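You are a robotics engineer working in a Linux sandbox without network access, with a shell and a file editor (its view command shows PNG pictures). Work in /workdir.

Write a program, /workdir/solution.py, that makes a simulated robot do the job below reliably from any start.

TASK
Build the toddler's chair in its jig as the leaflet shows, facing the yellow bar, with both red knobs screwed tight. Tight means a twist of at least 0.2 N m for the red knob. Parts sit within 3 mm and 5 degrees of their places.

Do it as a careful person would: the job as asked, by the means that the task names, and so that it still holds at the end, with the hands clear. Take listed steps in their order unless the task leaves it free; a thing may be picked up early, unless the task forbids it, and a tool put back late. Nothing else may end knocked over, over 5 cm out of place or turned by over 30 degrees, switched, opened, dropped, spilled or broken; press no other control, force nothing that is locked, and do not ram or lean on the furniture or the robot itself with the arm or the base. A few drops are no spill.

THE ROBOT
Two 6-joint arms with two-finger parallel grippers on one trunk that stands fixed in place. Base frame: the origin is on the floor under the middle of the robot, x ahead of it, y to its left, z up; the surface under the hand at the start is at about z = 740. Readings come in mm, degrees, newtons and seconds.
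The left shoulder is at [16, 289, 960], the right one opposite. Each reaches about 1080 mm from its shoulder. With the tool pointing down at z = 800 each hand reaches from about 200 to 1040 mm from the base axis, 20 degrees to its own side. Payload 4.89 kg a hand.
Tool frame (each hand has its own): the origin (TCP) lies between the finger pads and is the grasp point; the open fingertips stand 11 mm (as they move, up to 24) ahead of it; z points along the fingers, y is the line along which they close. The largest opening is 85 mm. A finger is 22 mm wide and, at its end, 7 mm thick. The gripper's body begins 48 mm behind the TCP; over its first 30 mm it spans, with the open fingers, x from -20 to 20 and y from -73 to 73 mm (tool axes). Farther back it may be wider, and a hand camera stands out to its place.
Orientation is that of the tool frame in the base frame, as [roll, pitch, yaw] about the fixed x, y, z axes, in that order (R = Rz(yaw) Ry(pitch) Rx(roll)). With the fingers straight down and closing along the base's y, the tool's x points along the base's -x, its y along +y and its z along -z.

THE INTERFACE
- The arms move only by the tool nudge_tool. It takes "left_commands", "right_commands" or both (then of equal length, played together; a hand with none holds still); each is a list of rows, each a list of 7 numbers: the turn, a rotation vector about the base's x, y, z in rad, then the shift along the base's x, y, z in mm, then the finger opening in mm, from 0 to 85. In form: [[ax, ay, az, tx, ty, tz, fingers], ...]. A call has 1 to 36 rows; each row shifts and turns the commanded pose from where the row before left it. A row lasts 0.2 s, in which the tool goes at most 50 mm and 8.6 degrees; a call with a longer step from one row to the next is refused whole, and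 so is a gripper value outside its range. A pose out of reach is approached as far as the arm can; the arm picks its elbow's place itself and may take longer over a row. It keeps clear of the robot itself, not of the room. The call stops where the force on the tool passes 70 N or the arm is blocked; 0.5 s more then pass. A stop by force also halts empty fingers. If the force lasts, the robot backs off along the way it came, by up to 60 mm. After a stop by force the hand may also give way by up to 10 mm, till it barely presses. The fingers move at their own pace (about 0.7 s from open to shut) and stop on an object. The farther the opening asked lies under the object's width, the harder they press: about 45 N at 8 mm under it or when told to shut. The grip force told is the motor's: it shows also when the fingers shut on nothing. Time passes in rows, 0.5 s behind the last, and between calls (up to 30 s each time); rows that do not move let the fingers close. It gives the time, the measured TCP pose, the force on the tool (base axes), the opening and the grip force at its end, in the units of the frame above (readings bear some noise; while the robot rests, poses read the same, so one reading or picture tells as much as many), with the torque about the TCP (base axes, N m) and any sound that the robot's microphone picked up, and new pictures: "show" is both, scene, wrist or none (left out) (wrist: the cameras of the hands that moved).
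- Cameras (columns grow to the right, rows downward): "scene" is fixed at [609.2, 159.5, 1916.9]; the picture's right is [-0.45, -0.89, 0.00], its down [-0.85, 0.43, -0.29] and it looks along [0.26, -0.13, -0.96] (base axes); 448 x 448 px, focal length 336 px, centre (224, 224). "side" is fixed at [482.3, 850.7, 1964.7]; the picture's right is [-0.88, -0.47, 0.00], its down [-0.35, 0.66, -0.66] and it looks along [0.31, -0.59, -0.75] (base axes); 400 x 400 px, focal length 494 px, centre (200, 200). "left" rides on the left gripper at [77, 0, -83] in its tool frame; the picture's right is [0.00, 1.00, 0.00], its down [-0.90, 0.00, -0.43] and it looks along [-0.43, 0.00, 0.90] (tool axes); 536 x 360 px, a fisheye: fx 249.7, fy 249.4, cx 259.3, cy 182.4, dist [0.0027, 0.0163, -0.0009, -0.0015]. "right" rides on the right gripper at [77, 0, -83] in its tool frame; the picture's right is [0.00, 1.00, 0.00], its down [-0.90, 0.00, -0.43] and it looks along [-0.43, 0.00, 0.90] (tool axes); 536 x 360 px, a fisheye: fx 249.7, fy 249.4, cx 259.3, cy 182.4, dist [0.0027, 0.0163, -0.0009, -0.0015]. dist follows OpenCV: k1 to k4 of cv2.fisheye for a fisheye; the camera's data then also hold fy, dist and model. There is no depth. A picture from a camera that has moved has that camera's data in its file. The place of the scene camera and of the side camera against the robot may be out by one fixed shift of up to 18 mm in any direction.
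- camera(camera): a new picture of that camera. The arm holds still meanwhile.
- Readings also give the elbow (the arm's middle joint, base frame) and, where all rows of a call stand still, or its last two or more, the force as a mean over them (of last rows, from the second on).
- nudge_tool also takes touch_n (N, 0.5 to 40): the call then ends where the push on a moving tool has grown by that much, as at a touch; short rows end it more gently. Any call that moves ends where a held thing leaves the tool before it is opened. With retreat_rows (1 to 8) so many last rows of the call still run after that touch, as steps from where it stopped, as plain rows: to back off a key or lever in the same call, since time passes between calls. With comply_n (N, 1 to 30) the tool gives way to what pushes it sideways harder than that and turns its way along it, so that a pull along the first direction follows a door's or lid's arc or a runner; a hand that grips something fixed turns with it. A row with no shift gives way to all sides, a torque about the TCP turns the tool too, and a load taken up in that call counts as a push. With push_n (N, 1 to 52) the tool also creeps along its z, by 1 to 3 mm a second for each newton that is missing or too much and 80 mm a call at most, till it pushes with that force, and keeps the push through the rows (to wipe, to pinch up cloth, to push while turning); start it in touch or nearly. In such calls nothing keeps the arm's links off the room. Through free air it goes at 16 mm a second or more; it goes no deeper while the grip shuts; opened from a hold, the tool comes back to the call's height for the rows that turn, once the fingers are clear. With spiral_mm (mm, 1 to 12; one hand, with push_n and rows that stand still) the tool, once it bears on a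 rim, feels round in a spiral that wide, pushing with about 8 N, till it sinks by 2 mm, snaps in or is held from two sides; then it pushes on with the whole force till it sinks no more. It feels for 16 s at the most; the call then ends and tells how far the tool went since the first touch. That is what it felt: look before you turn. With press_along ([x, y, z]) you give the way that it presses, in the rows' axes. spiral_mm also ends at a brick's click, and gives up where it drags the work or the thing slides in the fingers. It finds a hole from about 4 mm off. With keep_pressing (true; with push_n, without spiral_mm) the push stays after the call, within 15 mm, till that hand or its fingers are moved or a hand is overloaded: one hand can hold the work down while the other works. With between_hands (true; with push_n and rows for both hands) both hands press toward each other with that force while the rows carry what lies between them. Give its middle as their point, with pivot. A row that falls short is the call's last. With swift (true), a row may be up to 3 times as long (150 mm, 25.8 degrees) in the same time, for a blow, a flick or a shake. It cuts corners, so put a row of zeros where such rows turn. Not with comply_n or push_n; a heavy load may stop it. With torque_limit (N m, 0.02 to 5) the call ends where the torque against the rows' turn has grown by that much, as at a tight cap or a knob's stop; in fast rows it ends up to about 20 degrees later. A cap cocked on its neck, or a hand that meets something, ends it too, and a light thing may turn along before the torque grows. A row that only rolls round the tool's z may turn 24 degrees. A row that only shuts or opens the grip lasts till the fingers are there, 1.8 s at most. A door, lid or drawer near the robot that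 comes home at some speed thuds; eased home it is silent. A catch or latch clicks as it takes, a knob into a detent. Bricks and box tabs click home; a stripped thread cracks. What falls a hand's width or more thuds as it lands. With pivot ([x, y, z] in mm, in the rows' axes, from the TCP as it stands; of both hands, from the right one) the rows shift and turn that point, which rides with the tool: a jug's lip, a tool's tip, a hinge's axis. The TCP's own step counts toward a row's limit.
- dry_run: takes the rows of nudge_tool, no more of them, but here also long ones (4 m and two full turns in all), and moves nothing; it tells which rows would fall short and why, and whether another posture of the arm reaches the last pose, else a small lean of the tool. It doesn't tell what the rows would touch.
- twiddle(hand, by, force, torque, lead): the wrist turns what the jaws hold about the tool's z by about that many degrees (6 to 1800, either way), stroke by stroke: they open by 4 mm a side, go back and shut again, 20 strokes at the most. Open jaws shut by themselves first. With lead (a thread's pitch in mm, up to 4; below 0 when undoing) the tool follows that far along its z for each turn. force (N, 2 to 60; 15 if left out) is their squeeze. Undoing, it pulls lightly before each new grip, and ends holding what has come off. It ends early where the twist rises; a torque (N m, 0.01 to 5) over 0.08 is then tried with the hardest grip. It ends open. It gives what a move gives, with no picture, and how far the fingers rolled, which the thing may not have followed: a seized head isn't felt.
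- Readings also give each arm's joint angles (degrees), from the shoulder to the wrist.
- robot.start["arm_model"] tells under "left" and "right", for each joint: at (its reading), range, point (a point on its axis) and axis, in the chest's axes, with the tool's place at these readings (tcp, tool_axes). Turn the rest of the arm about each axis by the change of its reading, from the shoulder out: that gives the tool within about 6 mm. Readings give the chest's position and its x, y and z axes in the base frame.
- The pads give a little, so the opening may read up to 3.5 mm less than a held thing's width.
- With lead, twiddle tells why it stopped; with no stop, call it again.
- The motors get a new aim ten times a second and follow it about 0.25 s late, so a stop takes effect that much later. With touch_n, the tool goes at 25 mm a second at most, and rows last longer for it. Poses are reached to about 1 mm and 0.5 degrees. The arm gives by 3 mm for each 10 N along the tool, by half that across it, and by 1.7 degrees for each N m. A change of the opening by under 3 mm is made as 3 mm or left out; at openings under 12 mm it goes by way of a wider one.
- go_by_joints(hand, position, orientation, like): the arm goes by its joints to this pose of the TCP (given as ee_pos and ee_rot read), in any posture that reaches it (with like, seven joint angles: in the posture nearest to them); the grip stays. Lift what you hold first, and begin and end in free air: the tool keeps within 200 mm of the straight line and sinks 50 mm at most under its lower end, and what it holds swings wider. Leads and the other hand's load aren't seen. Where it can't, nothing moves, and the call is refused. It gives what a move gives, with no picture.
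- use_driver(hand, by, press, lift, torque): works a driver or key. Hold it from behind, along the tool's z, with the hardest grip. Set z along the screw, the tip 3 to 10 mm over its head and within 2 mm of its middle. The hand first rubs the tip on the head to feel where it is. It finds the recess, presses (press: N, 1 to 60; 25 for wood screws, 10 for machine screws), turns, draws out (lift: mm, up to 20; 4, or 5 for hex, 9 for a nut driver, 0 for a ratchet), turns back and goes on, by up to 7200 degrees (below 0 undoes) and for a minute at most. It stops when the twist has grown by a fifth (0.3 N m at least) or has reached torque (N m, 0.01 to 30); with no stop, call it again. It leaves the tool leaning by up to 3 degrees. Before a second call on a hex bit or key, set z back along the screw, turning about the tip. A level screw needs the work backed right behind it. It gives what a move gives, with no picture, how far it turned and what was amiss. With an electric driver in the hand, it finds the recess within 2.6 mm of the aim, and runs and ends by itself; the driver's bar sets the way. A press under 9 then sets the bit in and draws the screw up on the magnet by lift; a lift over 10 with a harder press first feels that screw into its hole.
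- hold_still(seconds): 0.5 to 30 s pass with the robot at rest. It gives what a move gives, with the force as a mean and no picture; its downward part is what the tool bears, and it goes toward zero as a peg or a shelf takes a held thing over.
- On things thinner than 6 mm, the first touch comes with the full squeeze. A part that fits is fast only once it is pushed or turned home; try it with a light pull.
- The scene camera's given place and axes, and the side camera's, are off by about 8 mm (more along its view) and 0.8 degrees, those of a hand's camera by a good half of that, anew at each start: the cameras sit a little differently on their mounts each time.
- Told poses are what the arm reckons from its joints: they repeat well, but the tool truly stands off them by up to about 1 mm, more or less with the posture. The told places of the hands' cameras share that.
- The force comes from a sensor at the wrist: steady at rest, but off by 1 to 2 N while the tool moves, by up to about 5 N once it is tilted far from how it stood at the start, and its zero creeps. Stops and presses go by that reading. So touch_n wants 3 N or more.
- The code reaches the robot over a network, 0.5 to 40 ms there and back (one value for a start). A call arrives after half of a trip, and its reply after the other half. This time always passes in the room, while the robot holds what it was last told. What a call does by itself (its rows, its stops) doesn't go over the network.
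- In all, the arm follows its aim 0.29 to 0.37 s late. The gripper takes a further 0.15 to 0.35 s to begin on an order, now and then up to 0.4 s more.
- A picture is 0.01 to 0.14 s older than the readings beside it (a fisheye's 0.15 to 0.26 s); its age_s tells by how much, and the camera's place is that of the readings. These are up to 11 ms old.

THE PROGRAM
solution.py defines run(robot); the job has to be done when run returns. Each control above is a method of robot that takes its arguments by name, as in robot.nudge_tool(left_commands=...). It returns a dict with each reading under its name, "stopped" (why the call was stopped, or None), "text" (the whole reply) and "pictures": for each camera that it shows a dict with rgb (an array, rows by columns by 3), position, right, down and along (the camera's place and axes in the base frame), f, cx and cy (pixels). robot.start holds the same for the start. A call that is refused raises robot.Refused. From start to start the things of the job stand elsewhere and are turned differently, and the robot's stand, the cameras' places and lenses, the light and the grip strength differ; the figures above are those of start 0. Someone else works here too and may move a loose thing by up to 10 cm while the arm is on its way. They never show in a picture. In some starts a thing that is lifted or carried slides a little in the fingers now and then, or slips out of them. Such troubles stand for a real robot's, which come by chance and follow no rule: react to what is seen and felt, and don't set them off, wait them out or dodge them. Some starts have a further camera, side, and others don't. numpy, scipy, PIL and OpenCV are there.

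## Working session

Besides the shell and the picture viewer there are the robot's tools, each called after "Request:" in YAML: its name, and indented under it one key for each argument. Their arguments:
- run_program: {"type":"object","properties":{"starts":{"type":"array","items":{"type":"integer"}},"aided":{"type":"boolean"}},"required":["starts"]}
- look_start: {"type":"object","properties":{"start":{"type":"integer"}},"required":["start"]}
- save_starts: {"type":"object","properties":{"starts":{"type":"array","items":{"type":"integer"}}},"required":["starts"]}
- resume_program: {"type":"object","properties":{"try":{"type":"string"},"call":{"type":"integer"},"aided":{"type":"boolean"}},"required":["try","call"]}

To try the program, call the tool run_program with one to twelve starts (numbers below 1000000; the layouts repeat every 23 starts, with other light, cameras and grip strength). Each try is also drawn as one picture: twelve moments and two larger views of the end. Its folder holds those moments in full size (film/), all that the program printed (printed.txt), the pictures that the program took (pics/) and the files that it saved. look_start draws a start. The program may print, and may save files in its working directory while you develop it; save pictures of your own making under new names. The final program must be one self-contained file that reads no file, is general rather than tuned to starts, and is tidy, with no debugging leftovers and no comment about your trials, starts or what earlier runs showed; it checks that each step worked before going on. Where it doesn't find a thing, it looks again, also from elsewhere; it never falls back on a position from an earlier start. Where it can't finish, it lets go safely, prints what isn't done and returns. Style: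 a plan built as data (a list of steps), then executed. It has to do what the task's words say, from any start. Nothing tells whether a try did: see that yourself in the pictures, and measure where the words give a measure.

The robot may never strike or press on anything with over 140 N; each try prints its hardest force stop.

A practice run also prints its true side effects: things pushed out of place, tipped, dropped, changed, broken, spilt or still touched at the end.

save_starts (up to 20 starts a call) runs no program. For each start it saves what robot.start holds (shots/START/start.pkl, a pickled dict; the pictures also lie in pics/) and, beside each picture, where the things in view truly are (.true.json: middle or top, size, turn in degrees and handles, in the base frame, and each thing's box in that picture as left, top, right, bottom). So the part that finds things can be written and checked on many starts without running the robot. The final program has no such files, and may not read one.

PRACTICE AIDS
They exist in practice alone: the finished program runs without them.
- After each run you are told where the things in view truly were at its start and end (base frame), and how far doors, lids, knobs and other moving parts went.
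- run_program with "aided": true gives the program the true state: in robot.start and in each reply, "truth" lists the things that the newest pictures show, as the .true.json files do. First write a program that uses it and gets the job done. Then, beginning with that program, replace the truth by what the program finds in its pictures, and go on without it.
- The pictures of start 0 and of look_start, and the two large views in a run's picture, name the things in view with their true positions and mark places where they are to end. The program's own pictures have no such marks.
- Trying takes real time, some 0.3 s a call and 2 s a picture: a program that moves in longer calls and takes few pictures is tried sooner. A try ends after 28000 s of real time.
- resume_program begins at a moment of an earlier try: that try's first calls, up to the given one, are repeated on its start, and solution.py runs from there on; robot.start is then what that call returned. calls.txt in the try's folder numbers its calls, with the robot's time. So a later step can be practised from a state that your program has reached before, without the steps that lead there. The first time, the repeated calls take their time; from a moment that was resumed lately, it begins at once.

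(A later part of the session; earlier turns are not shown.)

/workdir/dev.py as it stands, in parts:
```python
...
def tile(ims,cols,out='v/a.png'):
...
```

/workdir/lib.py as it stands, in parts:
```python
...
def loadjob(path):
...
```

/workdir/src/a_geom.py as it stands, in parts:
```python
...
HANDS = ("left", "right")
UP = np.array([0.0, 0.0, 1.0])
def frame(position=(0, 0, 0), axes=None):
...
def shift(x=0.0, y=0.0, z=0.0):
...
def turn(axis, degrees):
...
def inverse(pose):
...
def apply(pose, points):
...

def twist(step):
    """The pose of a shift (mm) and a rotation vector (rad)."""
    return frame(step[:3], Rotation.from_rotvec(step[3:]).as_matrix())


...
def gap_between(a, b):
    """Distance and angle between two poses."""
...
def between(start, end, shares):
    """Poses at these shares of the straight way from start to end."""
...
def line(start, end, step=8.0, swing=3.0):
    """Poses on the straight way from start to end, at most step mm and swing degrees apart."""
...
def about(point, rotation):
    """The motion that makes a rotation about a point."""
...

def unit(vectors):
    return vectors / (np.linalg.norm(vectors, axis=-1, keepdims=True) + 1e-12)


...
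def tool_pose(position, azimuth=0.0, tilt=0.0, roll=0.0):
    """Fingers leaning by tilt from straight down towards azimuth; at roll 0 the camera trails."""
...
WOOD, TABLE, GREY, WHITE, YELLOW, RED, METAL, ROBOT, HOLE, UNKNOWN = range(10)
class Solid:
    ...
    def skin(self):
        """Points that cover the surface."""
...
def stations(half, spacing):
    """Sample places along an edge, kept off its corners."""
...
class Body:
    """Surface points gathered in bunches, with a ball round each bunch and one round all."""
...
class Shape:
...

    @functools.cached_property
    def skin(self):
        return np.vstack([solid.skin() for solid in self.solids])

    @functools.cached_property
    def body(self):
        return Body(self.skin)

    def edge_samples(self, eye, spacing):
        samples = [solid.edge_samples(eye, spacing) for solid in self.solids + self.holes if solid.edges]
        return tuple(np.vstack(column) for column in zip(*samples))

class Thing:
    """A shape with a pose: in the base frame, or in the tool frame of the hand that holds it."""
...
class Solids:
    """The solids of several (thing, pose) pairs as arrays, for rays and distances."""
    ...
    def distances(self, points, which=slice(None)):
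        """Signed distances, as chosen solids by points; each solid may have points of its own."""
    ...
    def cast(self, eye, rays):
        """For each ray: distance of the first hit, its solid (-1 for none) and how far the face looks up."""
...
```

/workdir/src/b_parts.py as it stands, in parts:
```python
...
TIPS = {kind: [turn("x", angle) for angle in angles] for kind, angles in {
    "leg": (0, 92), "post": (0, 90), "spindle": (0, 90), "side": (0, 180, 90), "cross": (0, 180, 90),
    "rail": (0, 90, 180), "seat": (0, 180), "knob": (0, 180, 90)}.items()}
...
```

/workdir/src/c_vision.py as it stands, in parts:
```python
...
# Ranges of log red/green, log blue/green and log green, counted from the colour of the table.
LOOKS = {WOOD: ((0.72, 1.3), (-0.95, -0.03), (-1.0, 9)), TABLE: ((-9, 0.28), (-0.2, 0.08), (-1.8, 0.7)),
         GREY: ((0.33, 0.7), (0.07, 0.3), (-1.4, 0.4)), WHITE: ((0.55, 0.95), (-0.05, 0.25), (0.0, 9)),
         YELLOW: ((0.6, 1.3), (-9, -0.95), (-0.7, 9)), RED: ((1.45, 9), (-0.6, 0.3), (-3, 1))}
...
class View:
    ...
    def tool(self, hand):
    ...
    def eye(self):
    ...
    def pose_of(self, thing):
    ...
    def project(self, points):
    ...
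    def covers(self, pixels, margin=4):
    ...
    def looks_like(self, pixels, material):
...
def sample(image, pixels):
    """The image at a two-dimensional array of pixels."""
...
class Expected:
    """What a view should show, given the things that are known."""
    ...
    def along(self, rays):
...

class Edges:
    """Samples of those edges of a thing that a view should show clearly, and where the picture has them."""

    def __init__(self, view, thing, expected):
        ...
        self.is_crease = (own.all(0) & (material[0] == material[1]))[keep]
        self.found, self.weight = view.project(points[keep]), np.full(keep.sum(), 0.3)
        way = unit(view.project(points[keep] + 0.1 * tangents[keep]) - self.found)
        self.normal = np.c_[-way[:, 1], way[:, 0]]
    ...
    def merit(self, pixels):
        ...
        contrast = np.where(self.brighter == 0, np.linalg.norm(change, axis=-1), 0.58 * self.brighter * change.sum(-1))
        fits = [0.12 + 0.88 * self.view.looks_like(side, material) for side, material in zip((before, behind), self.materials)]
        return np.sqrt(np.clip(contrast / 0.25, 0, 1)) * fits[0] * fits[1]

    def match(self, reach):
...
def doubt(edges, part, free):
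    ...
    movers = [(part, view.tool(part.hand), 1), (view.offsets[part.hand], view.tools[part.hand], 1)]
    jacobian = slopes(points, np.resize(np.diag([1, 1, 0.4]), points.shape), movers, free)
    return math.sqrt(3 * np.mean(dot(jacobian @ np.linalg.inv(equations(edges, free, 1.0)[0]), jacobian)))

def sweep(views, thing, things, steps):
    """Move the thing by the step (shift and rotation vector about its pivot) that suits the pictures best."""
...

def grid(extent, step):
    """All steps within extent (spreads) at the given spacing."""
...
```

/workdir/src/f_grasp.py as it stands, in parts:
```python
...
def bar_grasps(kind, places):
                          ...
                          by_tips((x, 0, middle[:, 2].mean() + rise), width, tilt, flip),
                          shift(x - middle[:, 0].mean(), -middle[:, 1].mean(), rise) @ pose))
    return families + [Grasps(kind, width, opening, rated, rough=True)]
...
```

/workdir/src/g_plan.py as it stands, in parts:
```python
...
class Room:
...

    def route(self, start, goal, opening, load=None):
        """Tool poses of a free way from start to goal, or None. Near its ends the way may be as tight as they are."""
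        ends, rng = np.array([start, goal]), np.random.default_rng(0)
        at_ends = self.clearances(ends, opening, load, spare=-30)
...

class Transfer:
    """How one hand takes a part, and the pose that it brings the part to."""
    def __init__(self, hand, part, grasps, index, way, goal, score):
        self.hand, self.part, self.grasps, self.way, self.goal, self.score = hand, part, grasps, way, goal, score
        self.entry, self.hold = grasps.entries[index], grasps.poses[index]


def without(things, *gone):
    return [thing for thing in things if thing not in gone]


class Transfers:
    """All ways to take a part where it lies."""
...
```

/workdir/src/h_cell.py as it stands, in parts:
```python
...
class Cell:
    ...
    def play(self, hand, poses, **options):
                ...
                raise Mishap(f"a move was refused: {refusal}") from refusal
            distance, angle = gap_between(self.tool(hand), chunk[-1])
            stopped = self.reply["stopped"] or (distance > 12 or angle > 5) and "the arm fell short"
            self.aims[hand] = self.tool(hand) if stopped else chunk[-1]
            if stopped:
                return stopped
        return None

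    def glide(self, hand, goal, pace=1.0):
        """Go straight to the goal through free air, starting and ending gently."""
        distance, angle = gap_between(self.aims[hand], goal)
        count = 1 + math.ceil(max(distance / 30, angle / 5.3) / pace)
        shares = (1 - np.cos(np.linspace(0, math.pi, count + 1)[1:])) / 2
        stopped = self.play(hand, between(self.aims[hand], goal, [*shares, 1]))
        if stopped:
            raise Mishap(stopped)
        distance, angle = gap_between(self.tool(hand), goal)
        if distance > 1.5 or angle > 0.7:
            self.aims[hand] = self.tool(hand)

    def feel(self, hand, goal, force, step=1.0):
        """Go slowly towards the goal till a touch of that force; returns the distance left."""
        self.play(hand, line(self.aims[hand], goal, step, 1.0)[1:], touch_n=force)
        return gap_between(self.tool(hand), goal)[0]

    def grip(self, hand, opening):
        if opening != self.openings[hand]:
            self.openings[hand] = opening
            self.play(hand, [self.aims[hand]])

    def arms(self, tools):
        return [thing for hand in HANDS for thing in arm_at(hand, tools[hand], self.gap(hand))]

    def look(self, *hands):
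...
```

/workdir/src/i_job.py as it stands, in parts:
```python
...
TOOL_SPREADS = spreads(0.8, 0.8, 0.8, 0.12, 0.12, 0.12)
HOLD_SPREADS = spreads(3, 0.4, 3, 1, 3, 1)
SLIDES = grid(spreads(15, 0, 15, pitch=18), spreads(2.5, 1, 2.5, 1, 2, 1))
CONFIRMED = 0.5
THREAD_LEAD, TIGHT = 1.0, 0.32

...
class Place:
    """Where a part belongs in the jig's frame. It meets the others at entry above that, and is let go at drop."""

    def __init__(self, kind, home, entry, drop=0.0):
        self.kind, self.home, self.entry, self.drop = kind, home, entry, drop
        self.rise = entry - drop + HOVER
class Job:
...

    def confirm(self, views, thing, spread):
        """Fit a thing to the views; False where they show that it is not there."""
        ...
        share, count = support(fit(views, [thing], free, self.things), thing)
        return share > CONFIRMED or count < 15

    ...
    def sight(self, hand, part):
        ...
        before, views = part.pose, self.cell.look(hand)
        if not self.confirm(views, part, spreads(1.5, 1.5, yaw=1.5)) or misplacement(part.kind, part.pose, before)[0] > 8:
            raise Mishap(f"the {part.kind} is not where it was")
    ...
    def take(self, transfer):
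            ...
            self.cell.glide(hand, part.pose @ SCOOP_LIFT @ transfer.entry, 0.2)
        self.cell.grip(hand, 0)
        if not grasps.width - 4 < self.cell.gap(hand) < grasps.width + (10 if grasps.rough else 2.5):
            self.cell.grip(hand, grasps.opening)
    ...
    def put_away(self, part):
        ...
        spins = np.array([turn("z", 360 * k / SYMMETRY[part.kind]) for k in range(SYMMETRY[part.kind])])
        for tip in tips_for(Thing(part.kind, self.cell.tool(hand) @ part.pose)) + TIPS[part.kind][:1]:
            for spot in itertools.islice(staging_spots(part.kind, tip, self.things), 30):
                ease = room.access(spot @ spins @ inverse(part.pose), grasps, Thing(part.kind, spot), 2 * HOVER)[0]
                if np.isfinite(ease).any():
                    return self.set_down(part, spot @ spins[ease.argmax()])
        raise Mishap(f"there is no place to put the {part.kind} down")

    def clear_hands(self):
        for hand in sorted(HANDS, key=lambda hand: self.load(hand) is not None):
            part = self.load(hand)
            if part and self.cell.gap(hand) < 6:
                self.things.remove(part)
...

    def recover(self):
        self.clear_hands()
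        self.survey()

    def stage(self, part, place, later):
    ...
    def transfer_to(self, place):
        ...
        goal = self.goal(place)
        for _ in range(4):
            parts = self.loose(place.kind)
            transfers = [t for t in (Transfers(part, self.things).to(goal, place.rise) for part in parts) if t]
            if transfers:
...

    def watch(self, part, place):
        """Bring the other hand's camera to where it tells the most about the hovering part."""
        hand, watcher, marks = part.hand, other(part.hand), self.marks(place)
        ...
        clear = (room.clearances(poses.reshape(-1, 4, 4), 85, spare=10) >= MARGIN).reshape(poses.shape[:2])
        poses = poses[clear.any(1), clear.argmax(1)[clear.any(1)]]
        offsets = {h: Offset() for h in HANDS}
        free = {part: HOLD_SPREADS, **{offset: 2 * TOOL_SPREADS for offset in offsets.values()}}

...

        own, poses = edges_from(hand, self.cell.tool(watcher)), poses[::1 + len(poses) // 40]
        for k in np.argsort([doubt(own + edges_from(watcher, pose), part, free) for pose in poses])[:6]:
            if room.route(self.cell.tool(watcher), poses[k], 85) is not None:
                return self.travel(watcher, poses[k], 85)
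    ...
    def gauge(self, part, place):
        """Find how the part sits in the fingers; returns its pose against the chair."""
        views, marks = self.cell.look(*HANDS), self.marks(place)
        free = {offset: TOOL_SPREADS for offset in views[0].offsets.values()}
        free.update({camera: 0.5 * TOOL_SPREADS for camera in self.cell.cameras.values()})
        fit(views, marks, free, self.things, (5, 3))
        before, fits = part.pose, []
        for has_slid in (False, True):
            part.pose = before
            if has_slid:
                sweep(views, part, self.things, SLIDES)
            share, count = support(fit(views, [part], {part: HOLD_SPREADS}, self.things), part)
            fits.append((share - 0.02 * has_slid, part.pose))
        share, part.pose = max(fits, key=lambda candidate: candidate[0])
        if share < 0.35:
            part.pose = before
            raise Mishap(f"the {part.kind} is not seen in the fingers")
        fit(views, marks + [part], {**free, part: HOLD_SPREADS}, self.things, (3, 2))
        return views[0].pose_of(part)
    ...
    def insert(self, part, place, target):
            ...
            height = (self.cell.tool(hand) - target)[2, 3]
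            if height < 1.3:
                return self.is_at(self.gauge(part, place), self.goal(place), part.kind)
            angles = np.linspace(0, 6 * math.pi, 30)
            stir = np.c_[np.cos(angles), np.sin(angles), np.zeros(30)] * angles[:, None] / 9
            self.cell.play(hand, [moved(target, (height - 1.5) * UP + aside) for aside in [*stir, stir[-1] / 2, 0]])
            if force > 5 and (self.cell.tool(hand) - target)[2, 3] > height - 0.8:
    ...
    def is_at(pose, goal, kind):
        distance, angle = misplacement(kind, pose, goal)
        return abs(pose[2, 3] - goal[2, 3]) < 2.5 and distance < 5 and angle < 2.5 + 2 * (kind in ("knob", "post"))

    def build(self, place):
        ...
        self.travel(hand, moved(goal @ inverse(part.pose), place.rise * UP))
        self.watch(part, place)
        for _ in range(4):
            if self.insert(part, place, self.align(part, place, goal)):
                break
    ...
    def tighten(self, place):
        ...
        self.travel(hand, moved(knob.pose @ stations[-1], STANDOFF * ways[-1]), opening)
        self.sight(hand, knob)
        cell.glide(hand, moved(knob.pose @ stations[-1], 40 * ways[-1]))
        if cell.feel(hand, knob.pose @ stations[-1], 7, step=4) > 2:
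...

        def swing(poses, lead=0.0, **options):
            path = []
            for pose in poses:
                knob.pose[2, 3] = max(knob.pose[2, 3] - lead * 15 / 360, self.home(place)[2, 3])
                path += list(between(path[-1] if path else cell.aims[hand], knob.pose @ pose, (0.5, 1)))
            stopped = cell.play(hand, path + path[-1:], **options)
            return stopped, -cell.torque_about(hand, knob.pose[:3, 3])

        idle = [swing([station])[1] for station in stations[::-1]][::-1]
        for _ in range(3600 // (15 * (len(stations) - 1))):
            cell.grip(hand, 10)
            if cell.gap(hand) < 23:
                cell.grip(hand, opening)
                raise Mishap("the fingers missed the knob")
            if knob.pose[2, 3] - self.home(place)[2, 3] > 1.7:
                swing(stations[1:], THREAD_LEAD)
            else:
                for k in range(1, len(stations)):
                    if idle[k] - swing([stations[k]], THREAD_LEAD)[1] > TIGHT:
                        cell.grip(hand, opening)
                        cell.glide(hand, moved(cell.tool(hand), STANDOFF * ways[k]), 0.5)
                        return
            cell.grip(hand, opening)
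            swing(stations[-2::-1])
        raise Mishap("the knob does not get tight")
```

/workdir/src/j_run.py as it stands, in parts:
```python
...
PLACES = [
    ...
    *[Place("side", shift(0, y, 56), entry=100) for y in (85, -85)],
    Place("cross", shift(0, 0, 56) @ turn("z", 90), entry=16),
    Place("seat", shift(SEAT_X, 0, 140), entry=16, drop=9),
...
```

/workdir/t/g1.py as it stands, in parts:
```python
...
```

```bash
cd /workdir && cp -r src src_020 && python - <<'E'
import re
p='src/c_vision.py'; s=open(p).read()
s=s.replace("TABLE: ((-9, 0.28), (-0.2, 0.08), (-1.8, 0.7))","TABLE: ((-9, 0.28), (-0.2, 0.08), (-2.3, 0.7))")
s=s.replace("""        fits = [0.12 + 0.88 * self.view.looks_like(side, material) for side, material in zip((before, behind), self.materials)]
        return np.sqrt(np.clip(contrast / 0.25, 0, 1)) * fits[0] * fits[1]
""","""        merit = np.sqrt(np.clip(contrast / 0.25, 0, 1))
        for side, material in zip((-self.normal, self.normal), self.materials):
            merit *= 0.12 + 0.88 * np.maximum(*(self.view.looks_like(pixels + k * side, material) for k in (2.3, 3.7)))
        return merit
""")
s=s.replace('''class Edges:
''','''class Evidence:
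    """Where the views show some materials that the known things do not account for, and where they show none."""

    def __init__(self, views, things, materials, step=3):
        self.step, self.maps = step, []
        plain = without(LOOKS, *materials)
        for view in views:
            height, width = view.light.shape[:2]
            pixels = np.stack(np.meshgrid(np.arange(0, width, step), np.arange(0, height, step)), -1)
            rays, expected = view.rays(pixels).reshape(-1, 3), Expected(view, things)
            depth, owner, known, _ = (a.reshape(pixels.shape[:2]) for a in expected.along(rays))
            printed = np.array([thing.kind == "leaflet" for thing in expected.things])[owner]
            depth = np.float32(np.where(np.isin(known, plain) & ~printed & view.covers(pixels), depth, 0))
            looks = np.max([view.looks_like(pixels, material) for material in materials], 0)
            self.maps.append((view, rays, cv2.erode(depth, np.ones((3, 3))), looks * (1 - view.looks_like(pixels, known))))

    def at(self, points):
        """For a two-dimensional array of points: the weight of the views that speak for each, and of all that see it."""
        ayes, votes = np.zeros((2, *points.shape[:2]), np.float32)
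        for view, _, depth, looks in self.maps:
            pixels, away = view.project(points) / self.step, np.linalg.norm(points - view.eye()[:3, 3], axis=2)
            weight = (sample(depth, pixels) > 0.96 * away) * np.minimum(400 / away, 2) ** 2
            ayes += weight * sample(looks, pixels)
            votes += weight
        return ayes, votes

    def gain(self, thing):
        """By how many pixels the views are better explained with the thing."""
        total = 0.0
        for view, rays, depth, looks in self.maps:
            distance = Solids([(thing, view.pose_of(thing))]).cast(view.eye()[:3, 3], rays)[0]
            total += (2 * looks.ravel() - 1)[distance < depth.ravel()].sum()
        return total * self.step ** 2


class Edges:
''')
a=s.index('def sweep('); b=s.index('def grid(')
s=s[:a]+'''def placed(poses, points):
    return points @ poses[:, :3, :3].transpose(0, 2, 1) + poses[:, None, :3, 3]


def stepped(thing, steps):
    """The poses of a thing after steps (shift and rotation vector about its pivot)."""
    pivot = pivot_of(thing)
    return pivot @ twist(steps) @ inverse(pivot) @ thing.pose


def sweep(views, thing, things, evidence, steps):
    """The poses after those steps that suit the edges best and that cover the evidence best."""
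    poses = stepped(thing, steps)
    held = views[0].tool(thing.hand) @ poses
    merits = np.zeros(len(steps))
    for e in edges_of(views, [thing], things):
        pixels = e.view.project(placed(held, e.local))
        merits += (e.merit(pixels) * e.view.covers(pixels)).sum(1)
    ayes, votes = evidence.at(placed(held, thing.shape.core))
    return poses[merits.argmax()], poses[(2 * ayes - votes).sum(1).argmax()]


'''+s[b:]
open(p,'w').write(s)

p='src/a_geom.py'; s=open(p).read()
s=s.replace('''def twist(step):
    """The pose of a shift (mm) and a rotation vector (rad)."""
    return frame(step[:3], Rotation.from_rotvec(step[3:]).as_matrix())
''','''def twist(steps):
    """The poses of steps, each a shift (mm) and a rotation vector (rad)."""
    poses = np.tile(np.eye(4), steps.shape[:-1] + (1, 1))
    poses[..., :3, :3], poses[..., :3, 3] = Rotation.from_rotvec(steps[..., 3:]).as_matrix(), steps[..., :3]
    return poses
''')
s=s.replace('''    @functools.cached_property
    def body(self):
        return Body(self.skin)
''','''    @functools.cached_property
    def body(self):
        return Body(self.skin)

    @functools.cached_property
    def core(self):
        """Some points spread evenly through the inside."""
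        points = np.random.default_rng(0).uniform(self.skin.min(0), self.skin.max(0), (2000, 3))
        return points[Solids([(Thing(None, None, self), np.eye(4))]).distances(points).min(0) < 0][:300]
''')
s=s.replace('''def unit(vectors):''','''def without(things, *gone):
    return [thing for thing in things if thing not in gone]


def unit(vectors):''')
open(p,'w').write(s)
p='src/g_plan.py'; s=open(p).read()
s=s.replace('''def without(things, *gone):
    return [thing for thing in things if thing not in gone]


''','')
open(p,'w').write(s)
E
cat > t/g2.py <<'E'
# in-hand slide recovery on logged gauges
from lib import *
import sys,re
rng=np.random.default_rng(1)
for run in sys.argv[1:]:
    L=open(f'runs/{run}/log.txt').read()
    for m in re.finditer(r'watching\n\s+(look\d+)',L):
        job,views=loadjob(f'runs/{run}/{m[1]}.pkl')
        part=next(t for t in job.things if t.hand); place=next(p for p in PLACES if p not in job.built)
        if part.kind in('leg','spindle') and rng.random()<0.6: continue
        job.cell.look=lambda *h:views
        cams={c:c.pose for c in job.cell.cameras.values()}
        def g(prior):
            for c in cams: c.pose=cams[c]
            for o in views[0].offsets.values(): o.pose=np.eye(4)
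            part.pose=prior
            try: return job.gauge(part,place)
            except Mishap: return None
        nominal=part.pose; t=time.time(); ref=g(nominal); t=time.time()-t; hold=part.pose; out=[]
        for k in range(4):
            st=rng.uniform(-1,1,6)*spreads(11,0,11,0,9,0)
            r=g(twist(st)@hold)
            out.append('none' if r is None else '%.1f/%.1f'%misplacement(part.kind,r,ref))
        print(run[-2:],m[1],part.kind,'%.1fs'%t,'off %.1f/%.1f'%gap_between(nominal,hold),' '.join(out),flush=True)
E
python - <<'E'
p='/workdir/src/i_job.py'; s=open(p).read()
a=s.index('        before, fits = part.pose, []'); b=s.index('        fit(views, marks + [part], {**free, part: HOLD_SPREADS}')
s=s[:a]+'''        before, fits = part.pose, []
        evidence = Evidence(views, without(self.things, part), (part.shape.solids[0].material,), 2)
        for part.pose in (before, *sweep(views, part, self.things, evidence, SLIDES)):
            share, count = support(fit(views, [part], {part: HOLD_SPREADS}, self.things), part)
            fits.append((evidence.gain(part) + 12 * share * count, share, part.pose))
        _, share, part.pose = max(fits, key=lambda candidate: candidate[0])
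        if share < 0.35:
            part.pose = before
            raise Mishap(f"the {part.kind} is not seen in the fingers")
'''+s[b:]
open(p,'w').write(s)
E
(./py t/g2.py 020_start10 020_start12 > /tmp/a.txt &  ./py t/g2.py 020_start1 020_start22 > /tmp/b.txt; wait); cat /tmp/a.txt /tmp/b.txt
```

```text
10 look0089 leg 0.9s off 0.9/0.3 0.0/0.0 1.1/0.2 0.0/0.0 0.0/0.0
10 look0157 side 1.0s off 0.7/0.2 0.0/0.0 0.0/0.0 0.0/0.0 0.0/0.0
10 look0185 side 0.8s off 0.9/0.4 0.5/0.2 0.0/0.0 0.0/0.0 0.0/0.0
10 look0208 cross 0.9s off 10.7/0.5 0.1/0.4 0.1/0.4 0.1/0.4 0.1/0.4
10 look0295 cross 0.9s off 1.2/1.0 0.0/0.1 0.0/0.1 0.0/0.1 0.0/0.1
10 look0318 seat 1.0s off 1.1/0.9 0.1/0.0 0.0/0.0 0.0/0.0 0.1/0.0
10 look0495 spindle 0.7s off 1.7/0.5 1.5/0.1 1.5/0.1 0.0/0.0 1.5/0.1
12 look0134 leg 0.6s off 0.9/0.2 0.0/0.0 0.0/0.0 0.0/0.0 0.0/0.0
12 look0158 side 0.9s off 1.0/0.4 0.0/0.1 0.0/0.1 0.0/0.1 0.1/0.1
12 look0213 side 0.8s off 1.5/1.7 0.1/0.2 0.1/0.2 0.1/0.2 0.1/0.2
12 look0243 cross 1.1s off 1.3/0.8 6.1/0.1 0.0/0.0 0.0/0.0 0.0/0.0
12 look0279 seat 0.9s off 1.5/1.1 0.0/0.0 0.1/0.0 0.1/0.0 0.2/0.0
12 look0397 post 0.7s off 1.5/0.1 2.3/0.3 2.2/0.3 2.0/0.5 2.2/0.3
12 look0420 post 0.7s off 1.2/0.3 1.0/0.2 0.7/0.2 0.4/0.2 0.5/0.2
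12 look0477 rail 0.7s off 6.2/2.3 0.0/0.3 0.0/0.3 0.0/0.3 0.0/0.3
12 look0507 knob 0.6s off 1.1/4.0 0.6/4.2 0.6/2.9 0.5/3.7 0.6/2.0
12 look0559 knob 0.5s off 1.7/1.8 0.1/0.3 0.1/0.8 0.2/1.3 0.4/1.9
t1 look0088 leg 0.9s off 1.0/0.3 0.0/0.0 1.0/0.2 0.0/0.0 1.1/0.2
t1 look0156 side 1.0s off 2.3/0.4 0.0/0.0 0.0/0.0 0.0/0.0 0.0/0.0
t1 look0186 side 0.8s off 3.2/3.9 0.0/0.0 0.1/0.1 0.0/0.1 0.0/0.0
t1 look0216 cross 1.0s off 1.8/2.1 2.1/1.3 7.0/1.9 0.2/1.0 0.2/0.9
t1 look0241 seat 1.1s off 3.5/1.9 0.0/0.0 0.0/0.0 0.0/0.0 0.0/0.0
t1 look0395 post 0.8s off 2.8/0.6 0.0/0.2 14.0/0.6 0.1/0.3 0.1/0.3
22 look0131 leg 0.8s off 0.7/0.7 0.1/0.1 0.0/0.0 0.2/0.1 0.3/0.2
22 look0154 leg 0.7s off 0.6/0.6 0.0/0.0 0.0/0.0 0.0/0.0 0.0/0.0
22 look0179 side 0.9s off 1.6/0.5 0.1/0.1 0.0/0.1 0.1/0.1 0.1/0.1
22 look0203 side 0.9s off 0.8/0.6 0.0/0.0 0.0/0.1 0.0/0.0 0.0/0.0
22 look0230 cross 1.1s off 10.9/2.1 8.4/1.7 2.6/1.9 12.0/1.7 0.2/1.1
22 look0256 seat 1.1s off 5.7/1.0 0.1/0.0 0.3/0.0 0.3/0.0 0.6/0.1
```

```bash
cd /workdir && ./py t/g1.py runs/020_start22/look0230.pkl runs/020_start1/look0216.pkl
```

```text
[ 0.    0.   26.66] rpy[180.   0. 180.]
[-10.61   2.08  25.64] rpy[-177.97    0.48  179.86] [11.73  1.67 30.84] rpy[ 2.19 -0.26 -0.06]
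(np.float64(0.8125), 125)
[ 0.    0.   26.66] rpy[180.   0. 180.]
[-0.66  1.7  26.74] rpy[-177.98   -0.72 -179.93] [ 0.62  0.92 29.93] rpy[ 2.03  0.78 -0.2 ]
(np.float64(0.8333333333333334), 135)
```

View /workdir/v/a.png

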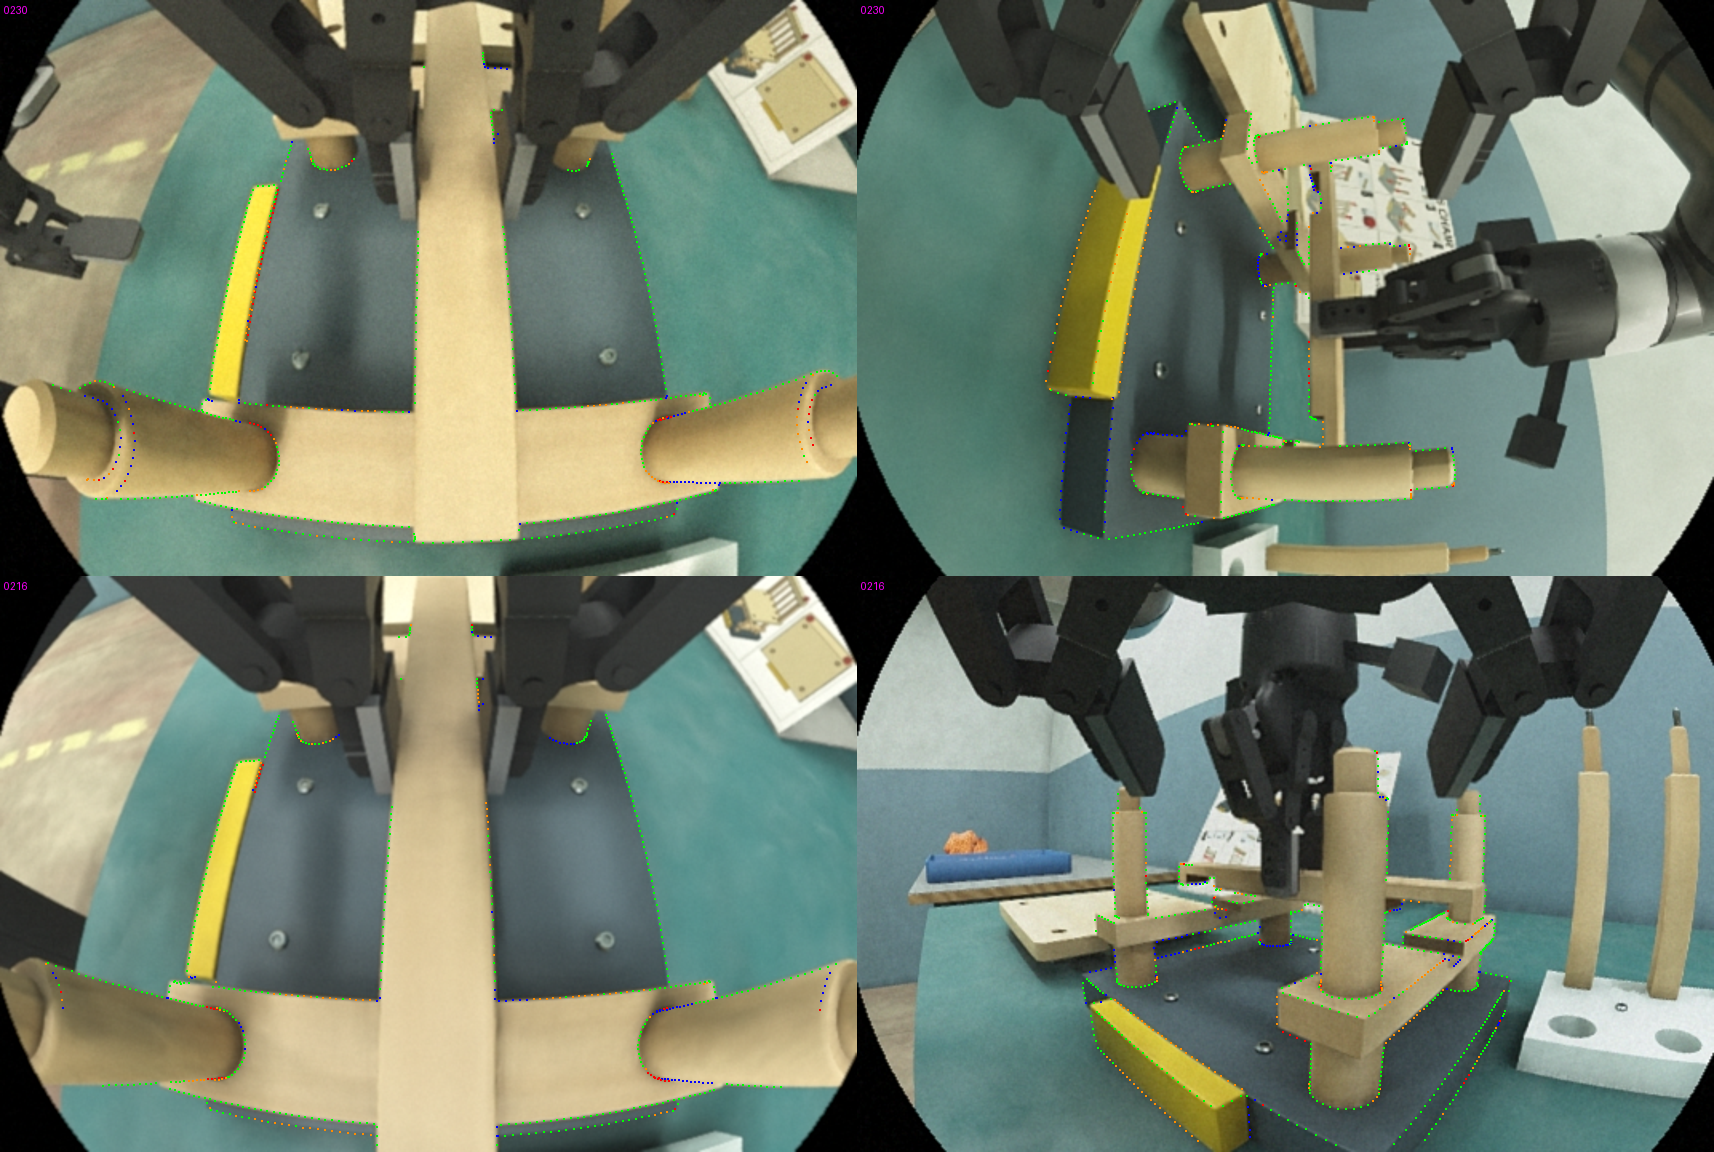

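```bash
cd /workdir && python - <<'E'
def sub(p,*pairs):
    s=open(p).read()
    for a,b in pairs:
        assert s.count(a)==1,(p,a,s.count(a))
        s=s.replace(a,b)
    open(p,'w').write(s)
def cut(p,a,b,new):
    s=open(p).read(); i=s.index(a); j=s.index(b,i) if b else len(s); open(p,'w').write(s[:i]+new+s[j:])
open('ed.py','w').write('''def sub(p,*pairs):
    p='/workdir/'+p; s=open(p).read()
    for a,b in pairs:
        assert s.count(a)==1,(p,a,s.count(a))
        s=s.replace(a,b)
    open(p,'w').write(s)
def cut(p,a,b,new):
    p='/workdir/'+p; s=open(p).read(); i=s.index(a); j=s.index(b,i) if b else len(s); open(p,'w').write(s[:i]+new+s[j:])
''')
sub('src/c_vision.py',
 ("        self.found, self.weight = view.project(points[keep]), np.full(keep.sum(), 0.3)\n",
  "        self.found = view.project(points[keep])\n        self.weight = np.where(by_shade | (material[:2] == UNKNOWN).any(0), 0.06, 0.3)[keep]\n"),
 ("np.diag([1, 1, 0.4])","np.diag([1, 1, 0.2])"))
sub('src/f_grasp.py',
 ("shift(x - middle[:, 0].mean(), -middle[:, 1].mean(), rise) @ pose","shift(x - pads[..., 0].mean(), -middle[:, 1].mean(), rise) @ pose"))
cut('src/g_plan.py',"        ends, rng = np.array([start, goal]), np.random.default_rng(0)","class Transfer:",'''        ends = np.array([start, goal])
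        at_ends = self.clearances(ends, opening, load, spare=-30)
        least_spare = min(0, Postures(self.hand, ends).spare.min() - 1)

        def free(poses):
            away = np.linalg.norm(poses[None, :, :3, 3] - ends[:, None, :3, 3], axis=2)
            needed = (at_ends[:, None] - 1.2 + 0.15 * np.maximum(away - 40, 0)).min(0)
            return self.clearances(poses, opening, load, least_spare) > np.minimum(needed, MARGIN - 1)

        attitudes = (start, goal, between(start, goal, 0.5)[0], tool_pose((0, 0, 0), 0, 30))
        nodes = [moved(end, (-back, 0, up)) for end in ends for back in (0, 70, 170)
                 for up in (0, 40, 100, 170, 260) if back or up]
        nodes += [moved(end, -80 * end[:3, 2]) for end in ends]
        nodes += [frame((x, y, z), pose[:3, :3]) for pose in attitudes for y in ends[:, 1, 3]
                  for x, z in ((650, 1000), (680, 1150))]
        path = lazy_path([start, *nodes, goal], free)
        winding = None if path or not persist else explored(start, goal, free)
        return path or winding and (lazy_path(winding, free) or winding)


def travel_costs(starts, ends):
    cosine = (np.einsum("aij,bij->ab", starts[:, :3, :3], ends[:, :3, :3]) - 1) / 2
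    distance = np.linalg.norm(starts[:, None, :3, 3] - ends[:, :3, 3], axis=2)
    return distance + 120 * np.arccos(np.clip(cosine, -1, 1)) + 25


def lazy_path(nodes, free):
    """The shortest way from the first node to the last over the others, testing only the stretches that it tries."""
    nodes = np.array([nodes[0], *itertools.compress(nodes[1:-1], free(np.array(nodes))[1:]), nodes[-1]])
    costs, last, tested = travel_costs(nodes, nodes), len(nodes) - 1, set()
    for _ in range(250):
        before, path = dijkstra(costs, indices=last, return_predecessors=True)[1], [0]
        if before[0] < 0:
            break
        while path[-1] != last:
            path.append(before[path[-1]])
        for a, b in without(zip(path, path[1:]), *tested):
            if not all(free(line(nodes[a], nodes[b], *pace)).all() for pace in ((40, 15), (7, 3))):
                costs[a, b] = costs[b, a] = 0
                break
            tested.add((a, b))
        else:
            return list(nodes[path])
    return None


def explored(start, goal, free):
    """Some free way from start to goal, found by two random trees that grow till they meet, or None."""
    rng, trees = np.random.default_rng(0), ([[start]], [[goal]])
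    for count in range(700):
        first_tree, second_tree = trees[count % 2], trees[1 - count % 2]
        origin = first_tree[rng.integers(len(first_tree))][-1]
        step = rng.uniform(0.2, 1.5) * rng.normal((-30, 0, 30, 0, 0, 0), spreads(80, 80, 60, 15, 15, 25))
        aim = about(origin[:3, 3], twist(step)) @ origin
        for tree in (first_tree, second_tree):
            branch = tree[travel_costs(np.array([branch[-1] for branch in tree]), aim[None]).argmin()]
            way = line(branch[-1], aim, 7, 3)
            reached = np.append(free(way[1:]), False).argmin()
            if reached < min(2, len(way) - 1):
                break
            aim = way[reached]
            tree.append(branch + [aim])
        else:
            if reached == len(way) - 1:
                return trees[0][-1] + trees[1][-1][-2::-1]
    return None


''')
sub('src/g_plan.py',("    def route(self, start, goal, opening, load=None):","    def route(self, start, goal, opening, load=None, persist=True):"),
 ("        self.entry, self.hold = grasps.entries[index], grasps.poses[index]","        self.entry, self.hold, self.row = grasps.entries[index], grasps.poses[index], index[0]"))
cut('src/h_cell.py',"            distance, angle = gap_between(self.tool(hand), chunk[-1])","    def grip(",'''            distance, angle = gap_between(self.tool(hand), chunk[-1])
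            stopped = self.reply["stopped"] or (distance > 12 or angle > 5) and "the arm fell short"
            self.aims[hand] = self.tool(hand) if stopped else chunk[-1]
            if stopped and "left the tool" in stopped:
                raise Mishap("the part slipped out of the fingers")
            if stopped:
                return stopped
        return None

    def settle(self, hand):
        """Count further moves from where the tool truly stands; it has to be in free air."""
        self.aims[hand] = self.tool(hand)

    def glide(self, hand, goal, pace=1.0):
        """Go straight to the goal through free air, starting and ending gently."""
        distance, angle = gap_between(self.aims[hand], goal)
        count = 1 + math.ceil(max(distance / 30, angle / 5.3) / pace)
        shares = (1 - np.cos(np.linspace(0, math.pi, count + 1)[1:])) / 2
        stopped = self.play(hand, between(self.aims[hand], goal, [*shares, 1]))
        if stopped:
            raise Mishap(stopped)
        self.settle(hand)

    def feel(self, hand, goal, force, step=1.0):
        """Go slowly towards the goal till a touch of that force; returns the distance left."""
        self.play(hand, line(self.aims[hand], goal, step, 1.0)[1:], touch_n=force)
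        return gap_between(self.tool(hand), goal)[0]

    def rest(self, seconds):
        self.reply = self.robot.hold_still(seconds=seconds)

''')
sub('src/i_job.py',
 ("HOLD_SPREADS = spreads(3, 0.4, 3, 1, 3, 1)","HOLD_SPREADS = spreads(3, 1, 3, 0.7, 3, 0.7)"),
 ("THREAD_LEAD, TIGHT = 1.0, 0.32","THREAD_LEAD, TIGHT = 1.0, 0.28"),
 ('''It meets the others at entry above that, and is let go at drop."""

    def __init__(self, kind, home, entry, drop=0.0):
        self.kind, self.home, self.entry, self.drop = kind, home, entry, drop''',
  '''

    It meets the others at entry above that, is stirred that far along its x and y if it sticks, and is let go at drop.
    """

    def __init__(self, kind, home, entry, drop=0.0, stir=(2, 2)):
        self.kind, self.home, self.entry, self.drop, self.stir = kind, home, entry, drop, stir'''),
 ("in the jig's frame. \n","in the jig's frame.\n"),
 ('''        if not self.confirm(views, part, spreads(1.5, 1.5, yaw=1.5)) or misplacement''','''        if not self.confirm(views, part, spreads(1.5, 1.5, yaw=1.5), 0.3) or misplacement'''),
 ("    def confirm(self, views, thing, spread):","    def confirm(self, views, thing, spread, least=CONFIRMED):"),
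 ("return share > CONFIRMED or count < 15","return share > least or count < 15"),
 ('''        self.cell.grip(hand, 0)
''','''        if grasps.rough:
            self.cell.play(hand, [moved(self.cell.aims[hand], -3.5 * UP)] * 2)
        self.cell.grip(hand, 0)
'''),
 ('''                ease = room.access(spot @ spins @ inverse(part.pose), grasps, Thing(part.kind, spot), 2 * HOVER)[0]
                if np.isfinite(ease).any():
                    return self.set_down(part, spot @ spins[ease.argmax()])
''','''                for raised in (moved(spot, height * UP) for height in (0, 7, 14)):
                    ease = room.access(raised @ spins @ inverse(part.pose), grasps, Thing(part.kind, raised), 2 * HOVER)[0]
                    if np.isfinite(ease).any():
                        return self.set_down(part, spot @ spins[ease.argmax()])
'''),
 (" @ part.pose)) + TIPS[part.kind][:1]:"," @ part.pose)):"),
 ('''    def clear_hands(self):
''','''    def clear_hands(self):
        self.cell.rest(2)
'''),
 ("if part and self.cell.gap(hand) < 6:","if part and self.cell.gap(hand) < 4:"),
 ('''    def recover(self):
''','''    def recover(self):
        if self.transfer:
            self.transfer.grasps.costs[self.transfer.row] += 0.4
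'''),
 ("    def watch(self, part, place):\n        \"\"\"Bring the other hand's camera to where it tells the most about the hovering part.\"\"\"",
  "    def watch(self, part, place):\n        \"\"\"Bring the other hand's camera to a new place where it tells the most about the hovering part.\"\"\""),
 ("        poses = poses[clear.any(1), clear.argmax(1)[clear.any(1)]]\n","        poses = poses[clear.any(1), clear.argmax(1)[clear.any(1)]]\n        poses = poses[travel_costs(poses, self.cell.tool(watcher)[None])[:, 0] > 150]\n"),
 ("poses[::1 + len(poses) // 40]","poses[::1 + len(poses) // 70]"),
 ("            if room.route(self.cell.tool(watcher), poses[k], 85) is not None:","            if room.route(self.cell.tool(watcher), poses[k], 85, persist=False):"),
 ("for pose in poses])[:6]:","for pose in poses])[:12]:"),
 ("            if height < 1.3:","            if height < 3:"),
 ('''            angles = np.linspace(0, 6 * math.pi, 30)
            stir = np.c_[np.cos(angles), np.sin(angles), np.zeros(30)] * angles[:, None] / 9
''','''            stir = SPIRAL * (*place.stir, 0) @ self.home(place)[:3, :3].T
'''),
 ("for aside in [*stir, stir[-1] / 2, 0]])","for aside in stir])"),
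 ("CONFIRMED = 0.5\n","SPIRAL = np.array([(r * math.cos(0.55 * k), r * math.sin(0.55 * k), 0)\n                   for k, r in enumerate([*np.linspace(0, 1, 33), 0.7, 0.3, 0])])\nCONFIRMED = 0.5\n"),
 ("abs(pose[2, 3] - goal[2, 3]) < 2.5 and","abs(pose[2, 3] - goal[2, 3]) < 3 and"),
 ('''        self.watch(part, place)
        for _ in range(4):
''','''        for _ in range(4):
            self.watch(part, place)
'''),
 ("        self.sight(hand, knob)\n","        self.register(self.cell.look(hand), place)\n"),
 ('''        views, marks = self.cell.look(*HANDS), self.marks(place)
        free = {offset: TOOL_SPREADS for offset in views[0].offsets.values()}
        fit(views, marks, free, self.things, (4, 2.5))
''','''        views, marks = self.cell.look(*HANDS), self.marks(place)
        free = {offset: TOOL_SPREADS for offset in views[0].offsets.values()}
        fit(views, marks, free, self.things, (4, 2.5))
'''),
)
sub('src/i_job.py',("        self.register(self.cell.look(hand), place)\n",'''        view, = cell.look(hand)
        fit([view], self.marks(place), {view.offsets[hand]: TOOL_SPREADS}, self.things, (5, 3))
        knob.pose = moved(knob.pose, (apply(view.tools[hand] @ inverse(view.tool(hand)), self.home(place)[:3, 3])
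                                      - knob.pose[:3, 3]) * (1, 1, 0))
'''))
cut('src/i_job.py',"        def swing(poses, lead=0.0, **options):",None,'''        def swing(poses, lead=0.0, **options):
            path = []
            for pose in poses:
                knob.pose[2, 3] = max(knob.pose[2, 3] - lead * 15 / 360, self.home(place)[2, 3])
                path += list(between(path[-1] if path else cell.aims[hand], knob.pose @ pose, (0.5, 1)))
            return cell.play(hand, path + path[-1:], **options)

        def twist_after(poses, lead=0.0):
            swing(poses, lead)
            return cell.torque_about(hand, knob.pose[:3, 3])

        idle = [twist_after([station]) for station in stations[::-1]][::-1]
        near_end = False
        for _ in range(4000 // (15 * (len(stations) - 1))):
            cell.grip(hand, 10)
            missed, last = cell.gap(hand) < 23, len(stations) - 1
            if near_end and not missed:
                last = next((k for k in range(1, last) if twist_after([stations[k]], THREAD_LEAD) - idle[k] > TIGHT), last)
            elif not missed:
                near_end = swing(stations[1:], THREAD_LEAD) or (knob.pose - self.home(place))[2, 3] < 1.2
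            held = cell.torque_about(hand, knob.pose[:3, 3])
            cell.grip(hand, opening)
            cell.settle(hand)
            if missed or near_end and held - cell.torque_about(hand, knob.pose[:3, 3]) > TIGHT:
                cell.glide(hand, moved(cell.tool(hand), STANDOFF * ways[last]), 0.5)
                if missed:
                    raise Mishap("the fingers missed the knob")
                return
            swing(stations[last - 1::-1])
        raise Mishap("the knob does not get tight")
''')
sub('src/j_run.py',('Place("cross", shift(0, 0, 56) @ turn("z", 90), entry=16)','Place("cross", shift(0, 0, 56) @ turn("z", 90), entry=16, stir=(4, 0.6))'),
("range(4):","range(6):"))
E
sed -n '/def tighten/,$p' src/i_job.py
```

```text
    def tighten(self, place):
        """Turn a knob stroke by stroke, in small steps near the end of its thread, till it is tight."""
        knob, cell, opening = self.built[place], self.cell, grasps_of("knob")[0].opening
        hand, stations, ways = self.stroke(knob, place)
        self.park(other(hand))
        self.travel(hand, moved(knob.pose @ stations[-1], STANDOFF * ways[-1]), opening)
        view, = cell.look(hand)
        fit([view], self.marks(place), {view.offsets[hand]: TOOL_SPREADS}, self.things, (5, 3))
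        knob.pose = moved(knob.pose, (apply(view.tools[hand] @ inverse(view.tool(hand)), self.home(place)[:3, 3])
                                      - knob.pose[:3, 3]) * (1, 1, 0))
        cell.glide(hand, moved(knob.pose @ stations[-1], 40 * ways[-1]))
        if cell.feel(hand, knob.pose @ stations[-1], 7, step=4) > 2:
            raise Mishap("the fingers met something on their way to the knob")

        def swing(poses, lead=0.0, **options):
            path = []
            for pose in poses:
                knob.pose[2, 3] = max(knob.pose[2, 3] - lead * 15 / 360, self.home(place)[2, 3])
                path += list(between(path[-1] if path else cell.aims[hand], knob.pose @ pose, (0.5, 1)))
            return cell.play(hand, path + path[-1:], **options)

        def twist_after(poses, lead=0.0):
            swing(poses, lead)
            return cell.torque_about(hand, knob.pose[:3, 3])

        idle = [twist_after([station]) for station in stations[::-1]][::-1]
        near_end = False
        for _ in range(4000 // (15 * (len(stations) - 1))):
            cell.grip(hand, 10)
            missed, last = cell.gap(hand) < 23, len(stations) - 1
            if near_end and not missed:
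                last = next((k for k in range(1, last) if twist_after([stations[k]], THREAD_LEAD) - idle[k] > TIGHT), last)
            elif not missed:
                near_end = swing(stations[1:], THREAD_LEAD) or (knob.pose - self.home(place))[2, 3] < 1.2
            held = cell.torque_about(hand, knob.pose[:3, 3])
            cell.grip(hand, opening)
            cell.settle(hand)
            if missed or near_end and held - cell.torque_about(hand, knob.pose[:3, 3]) > TIGHT:
                cell.glide(hand, moved(cell.tool(hand), STANDOFF * ways[last]), 0.5)
                if missed:
                    raise Mishap("the fingers missed the knob")
                return
            swing(stations[last - 1::-1])
        raise Mishap("the knob does not get tight")
```

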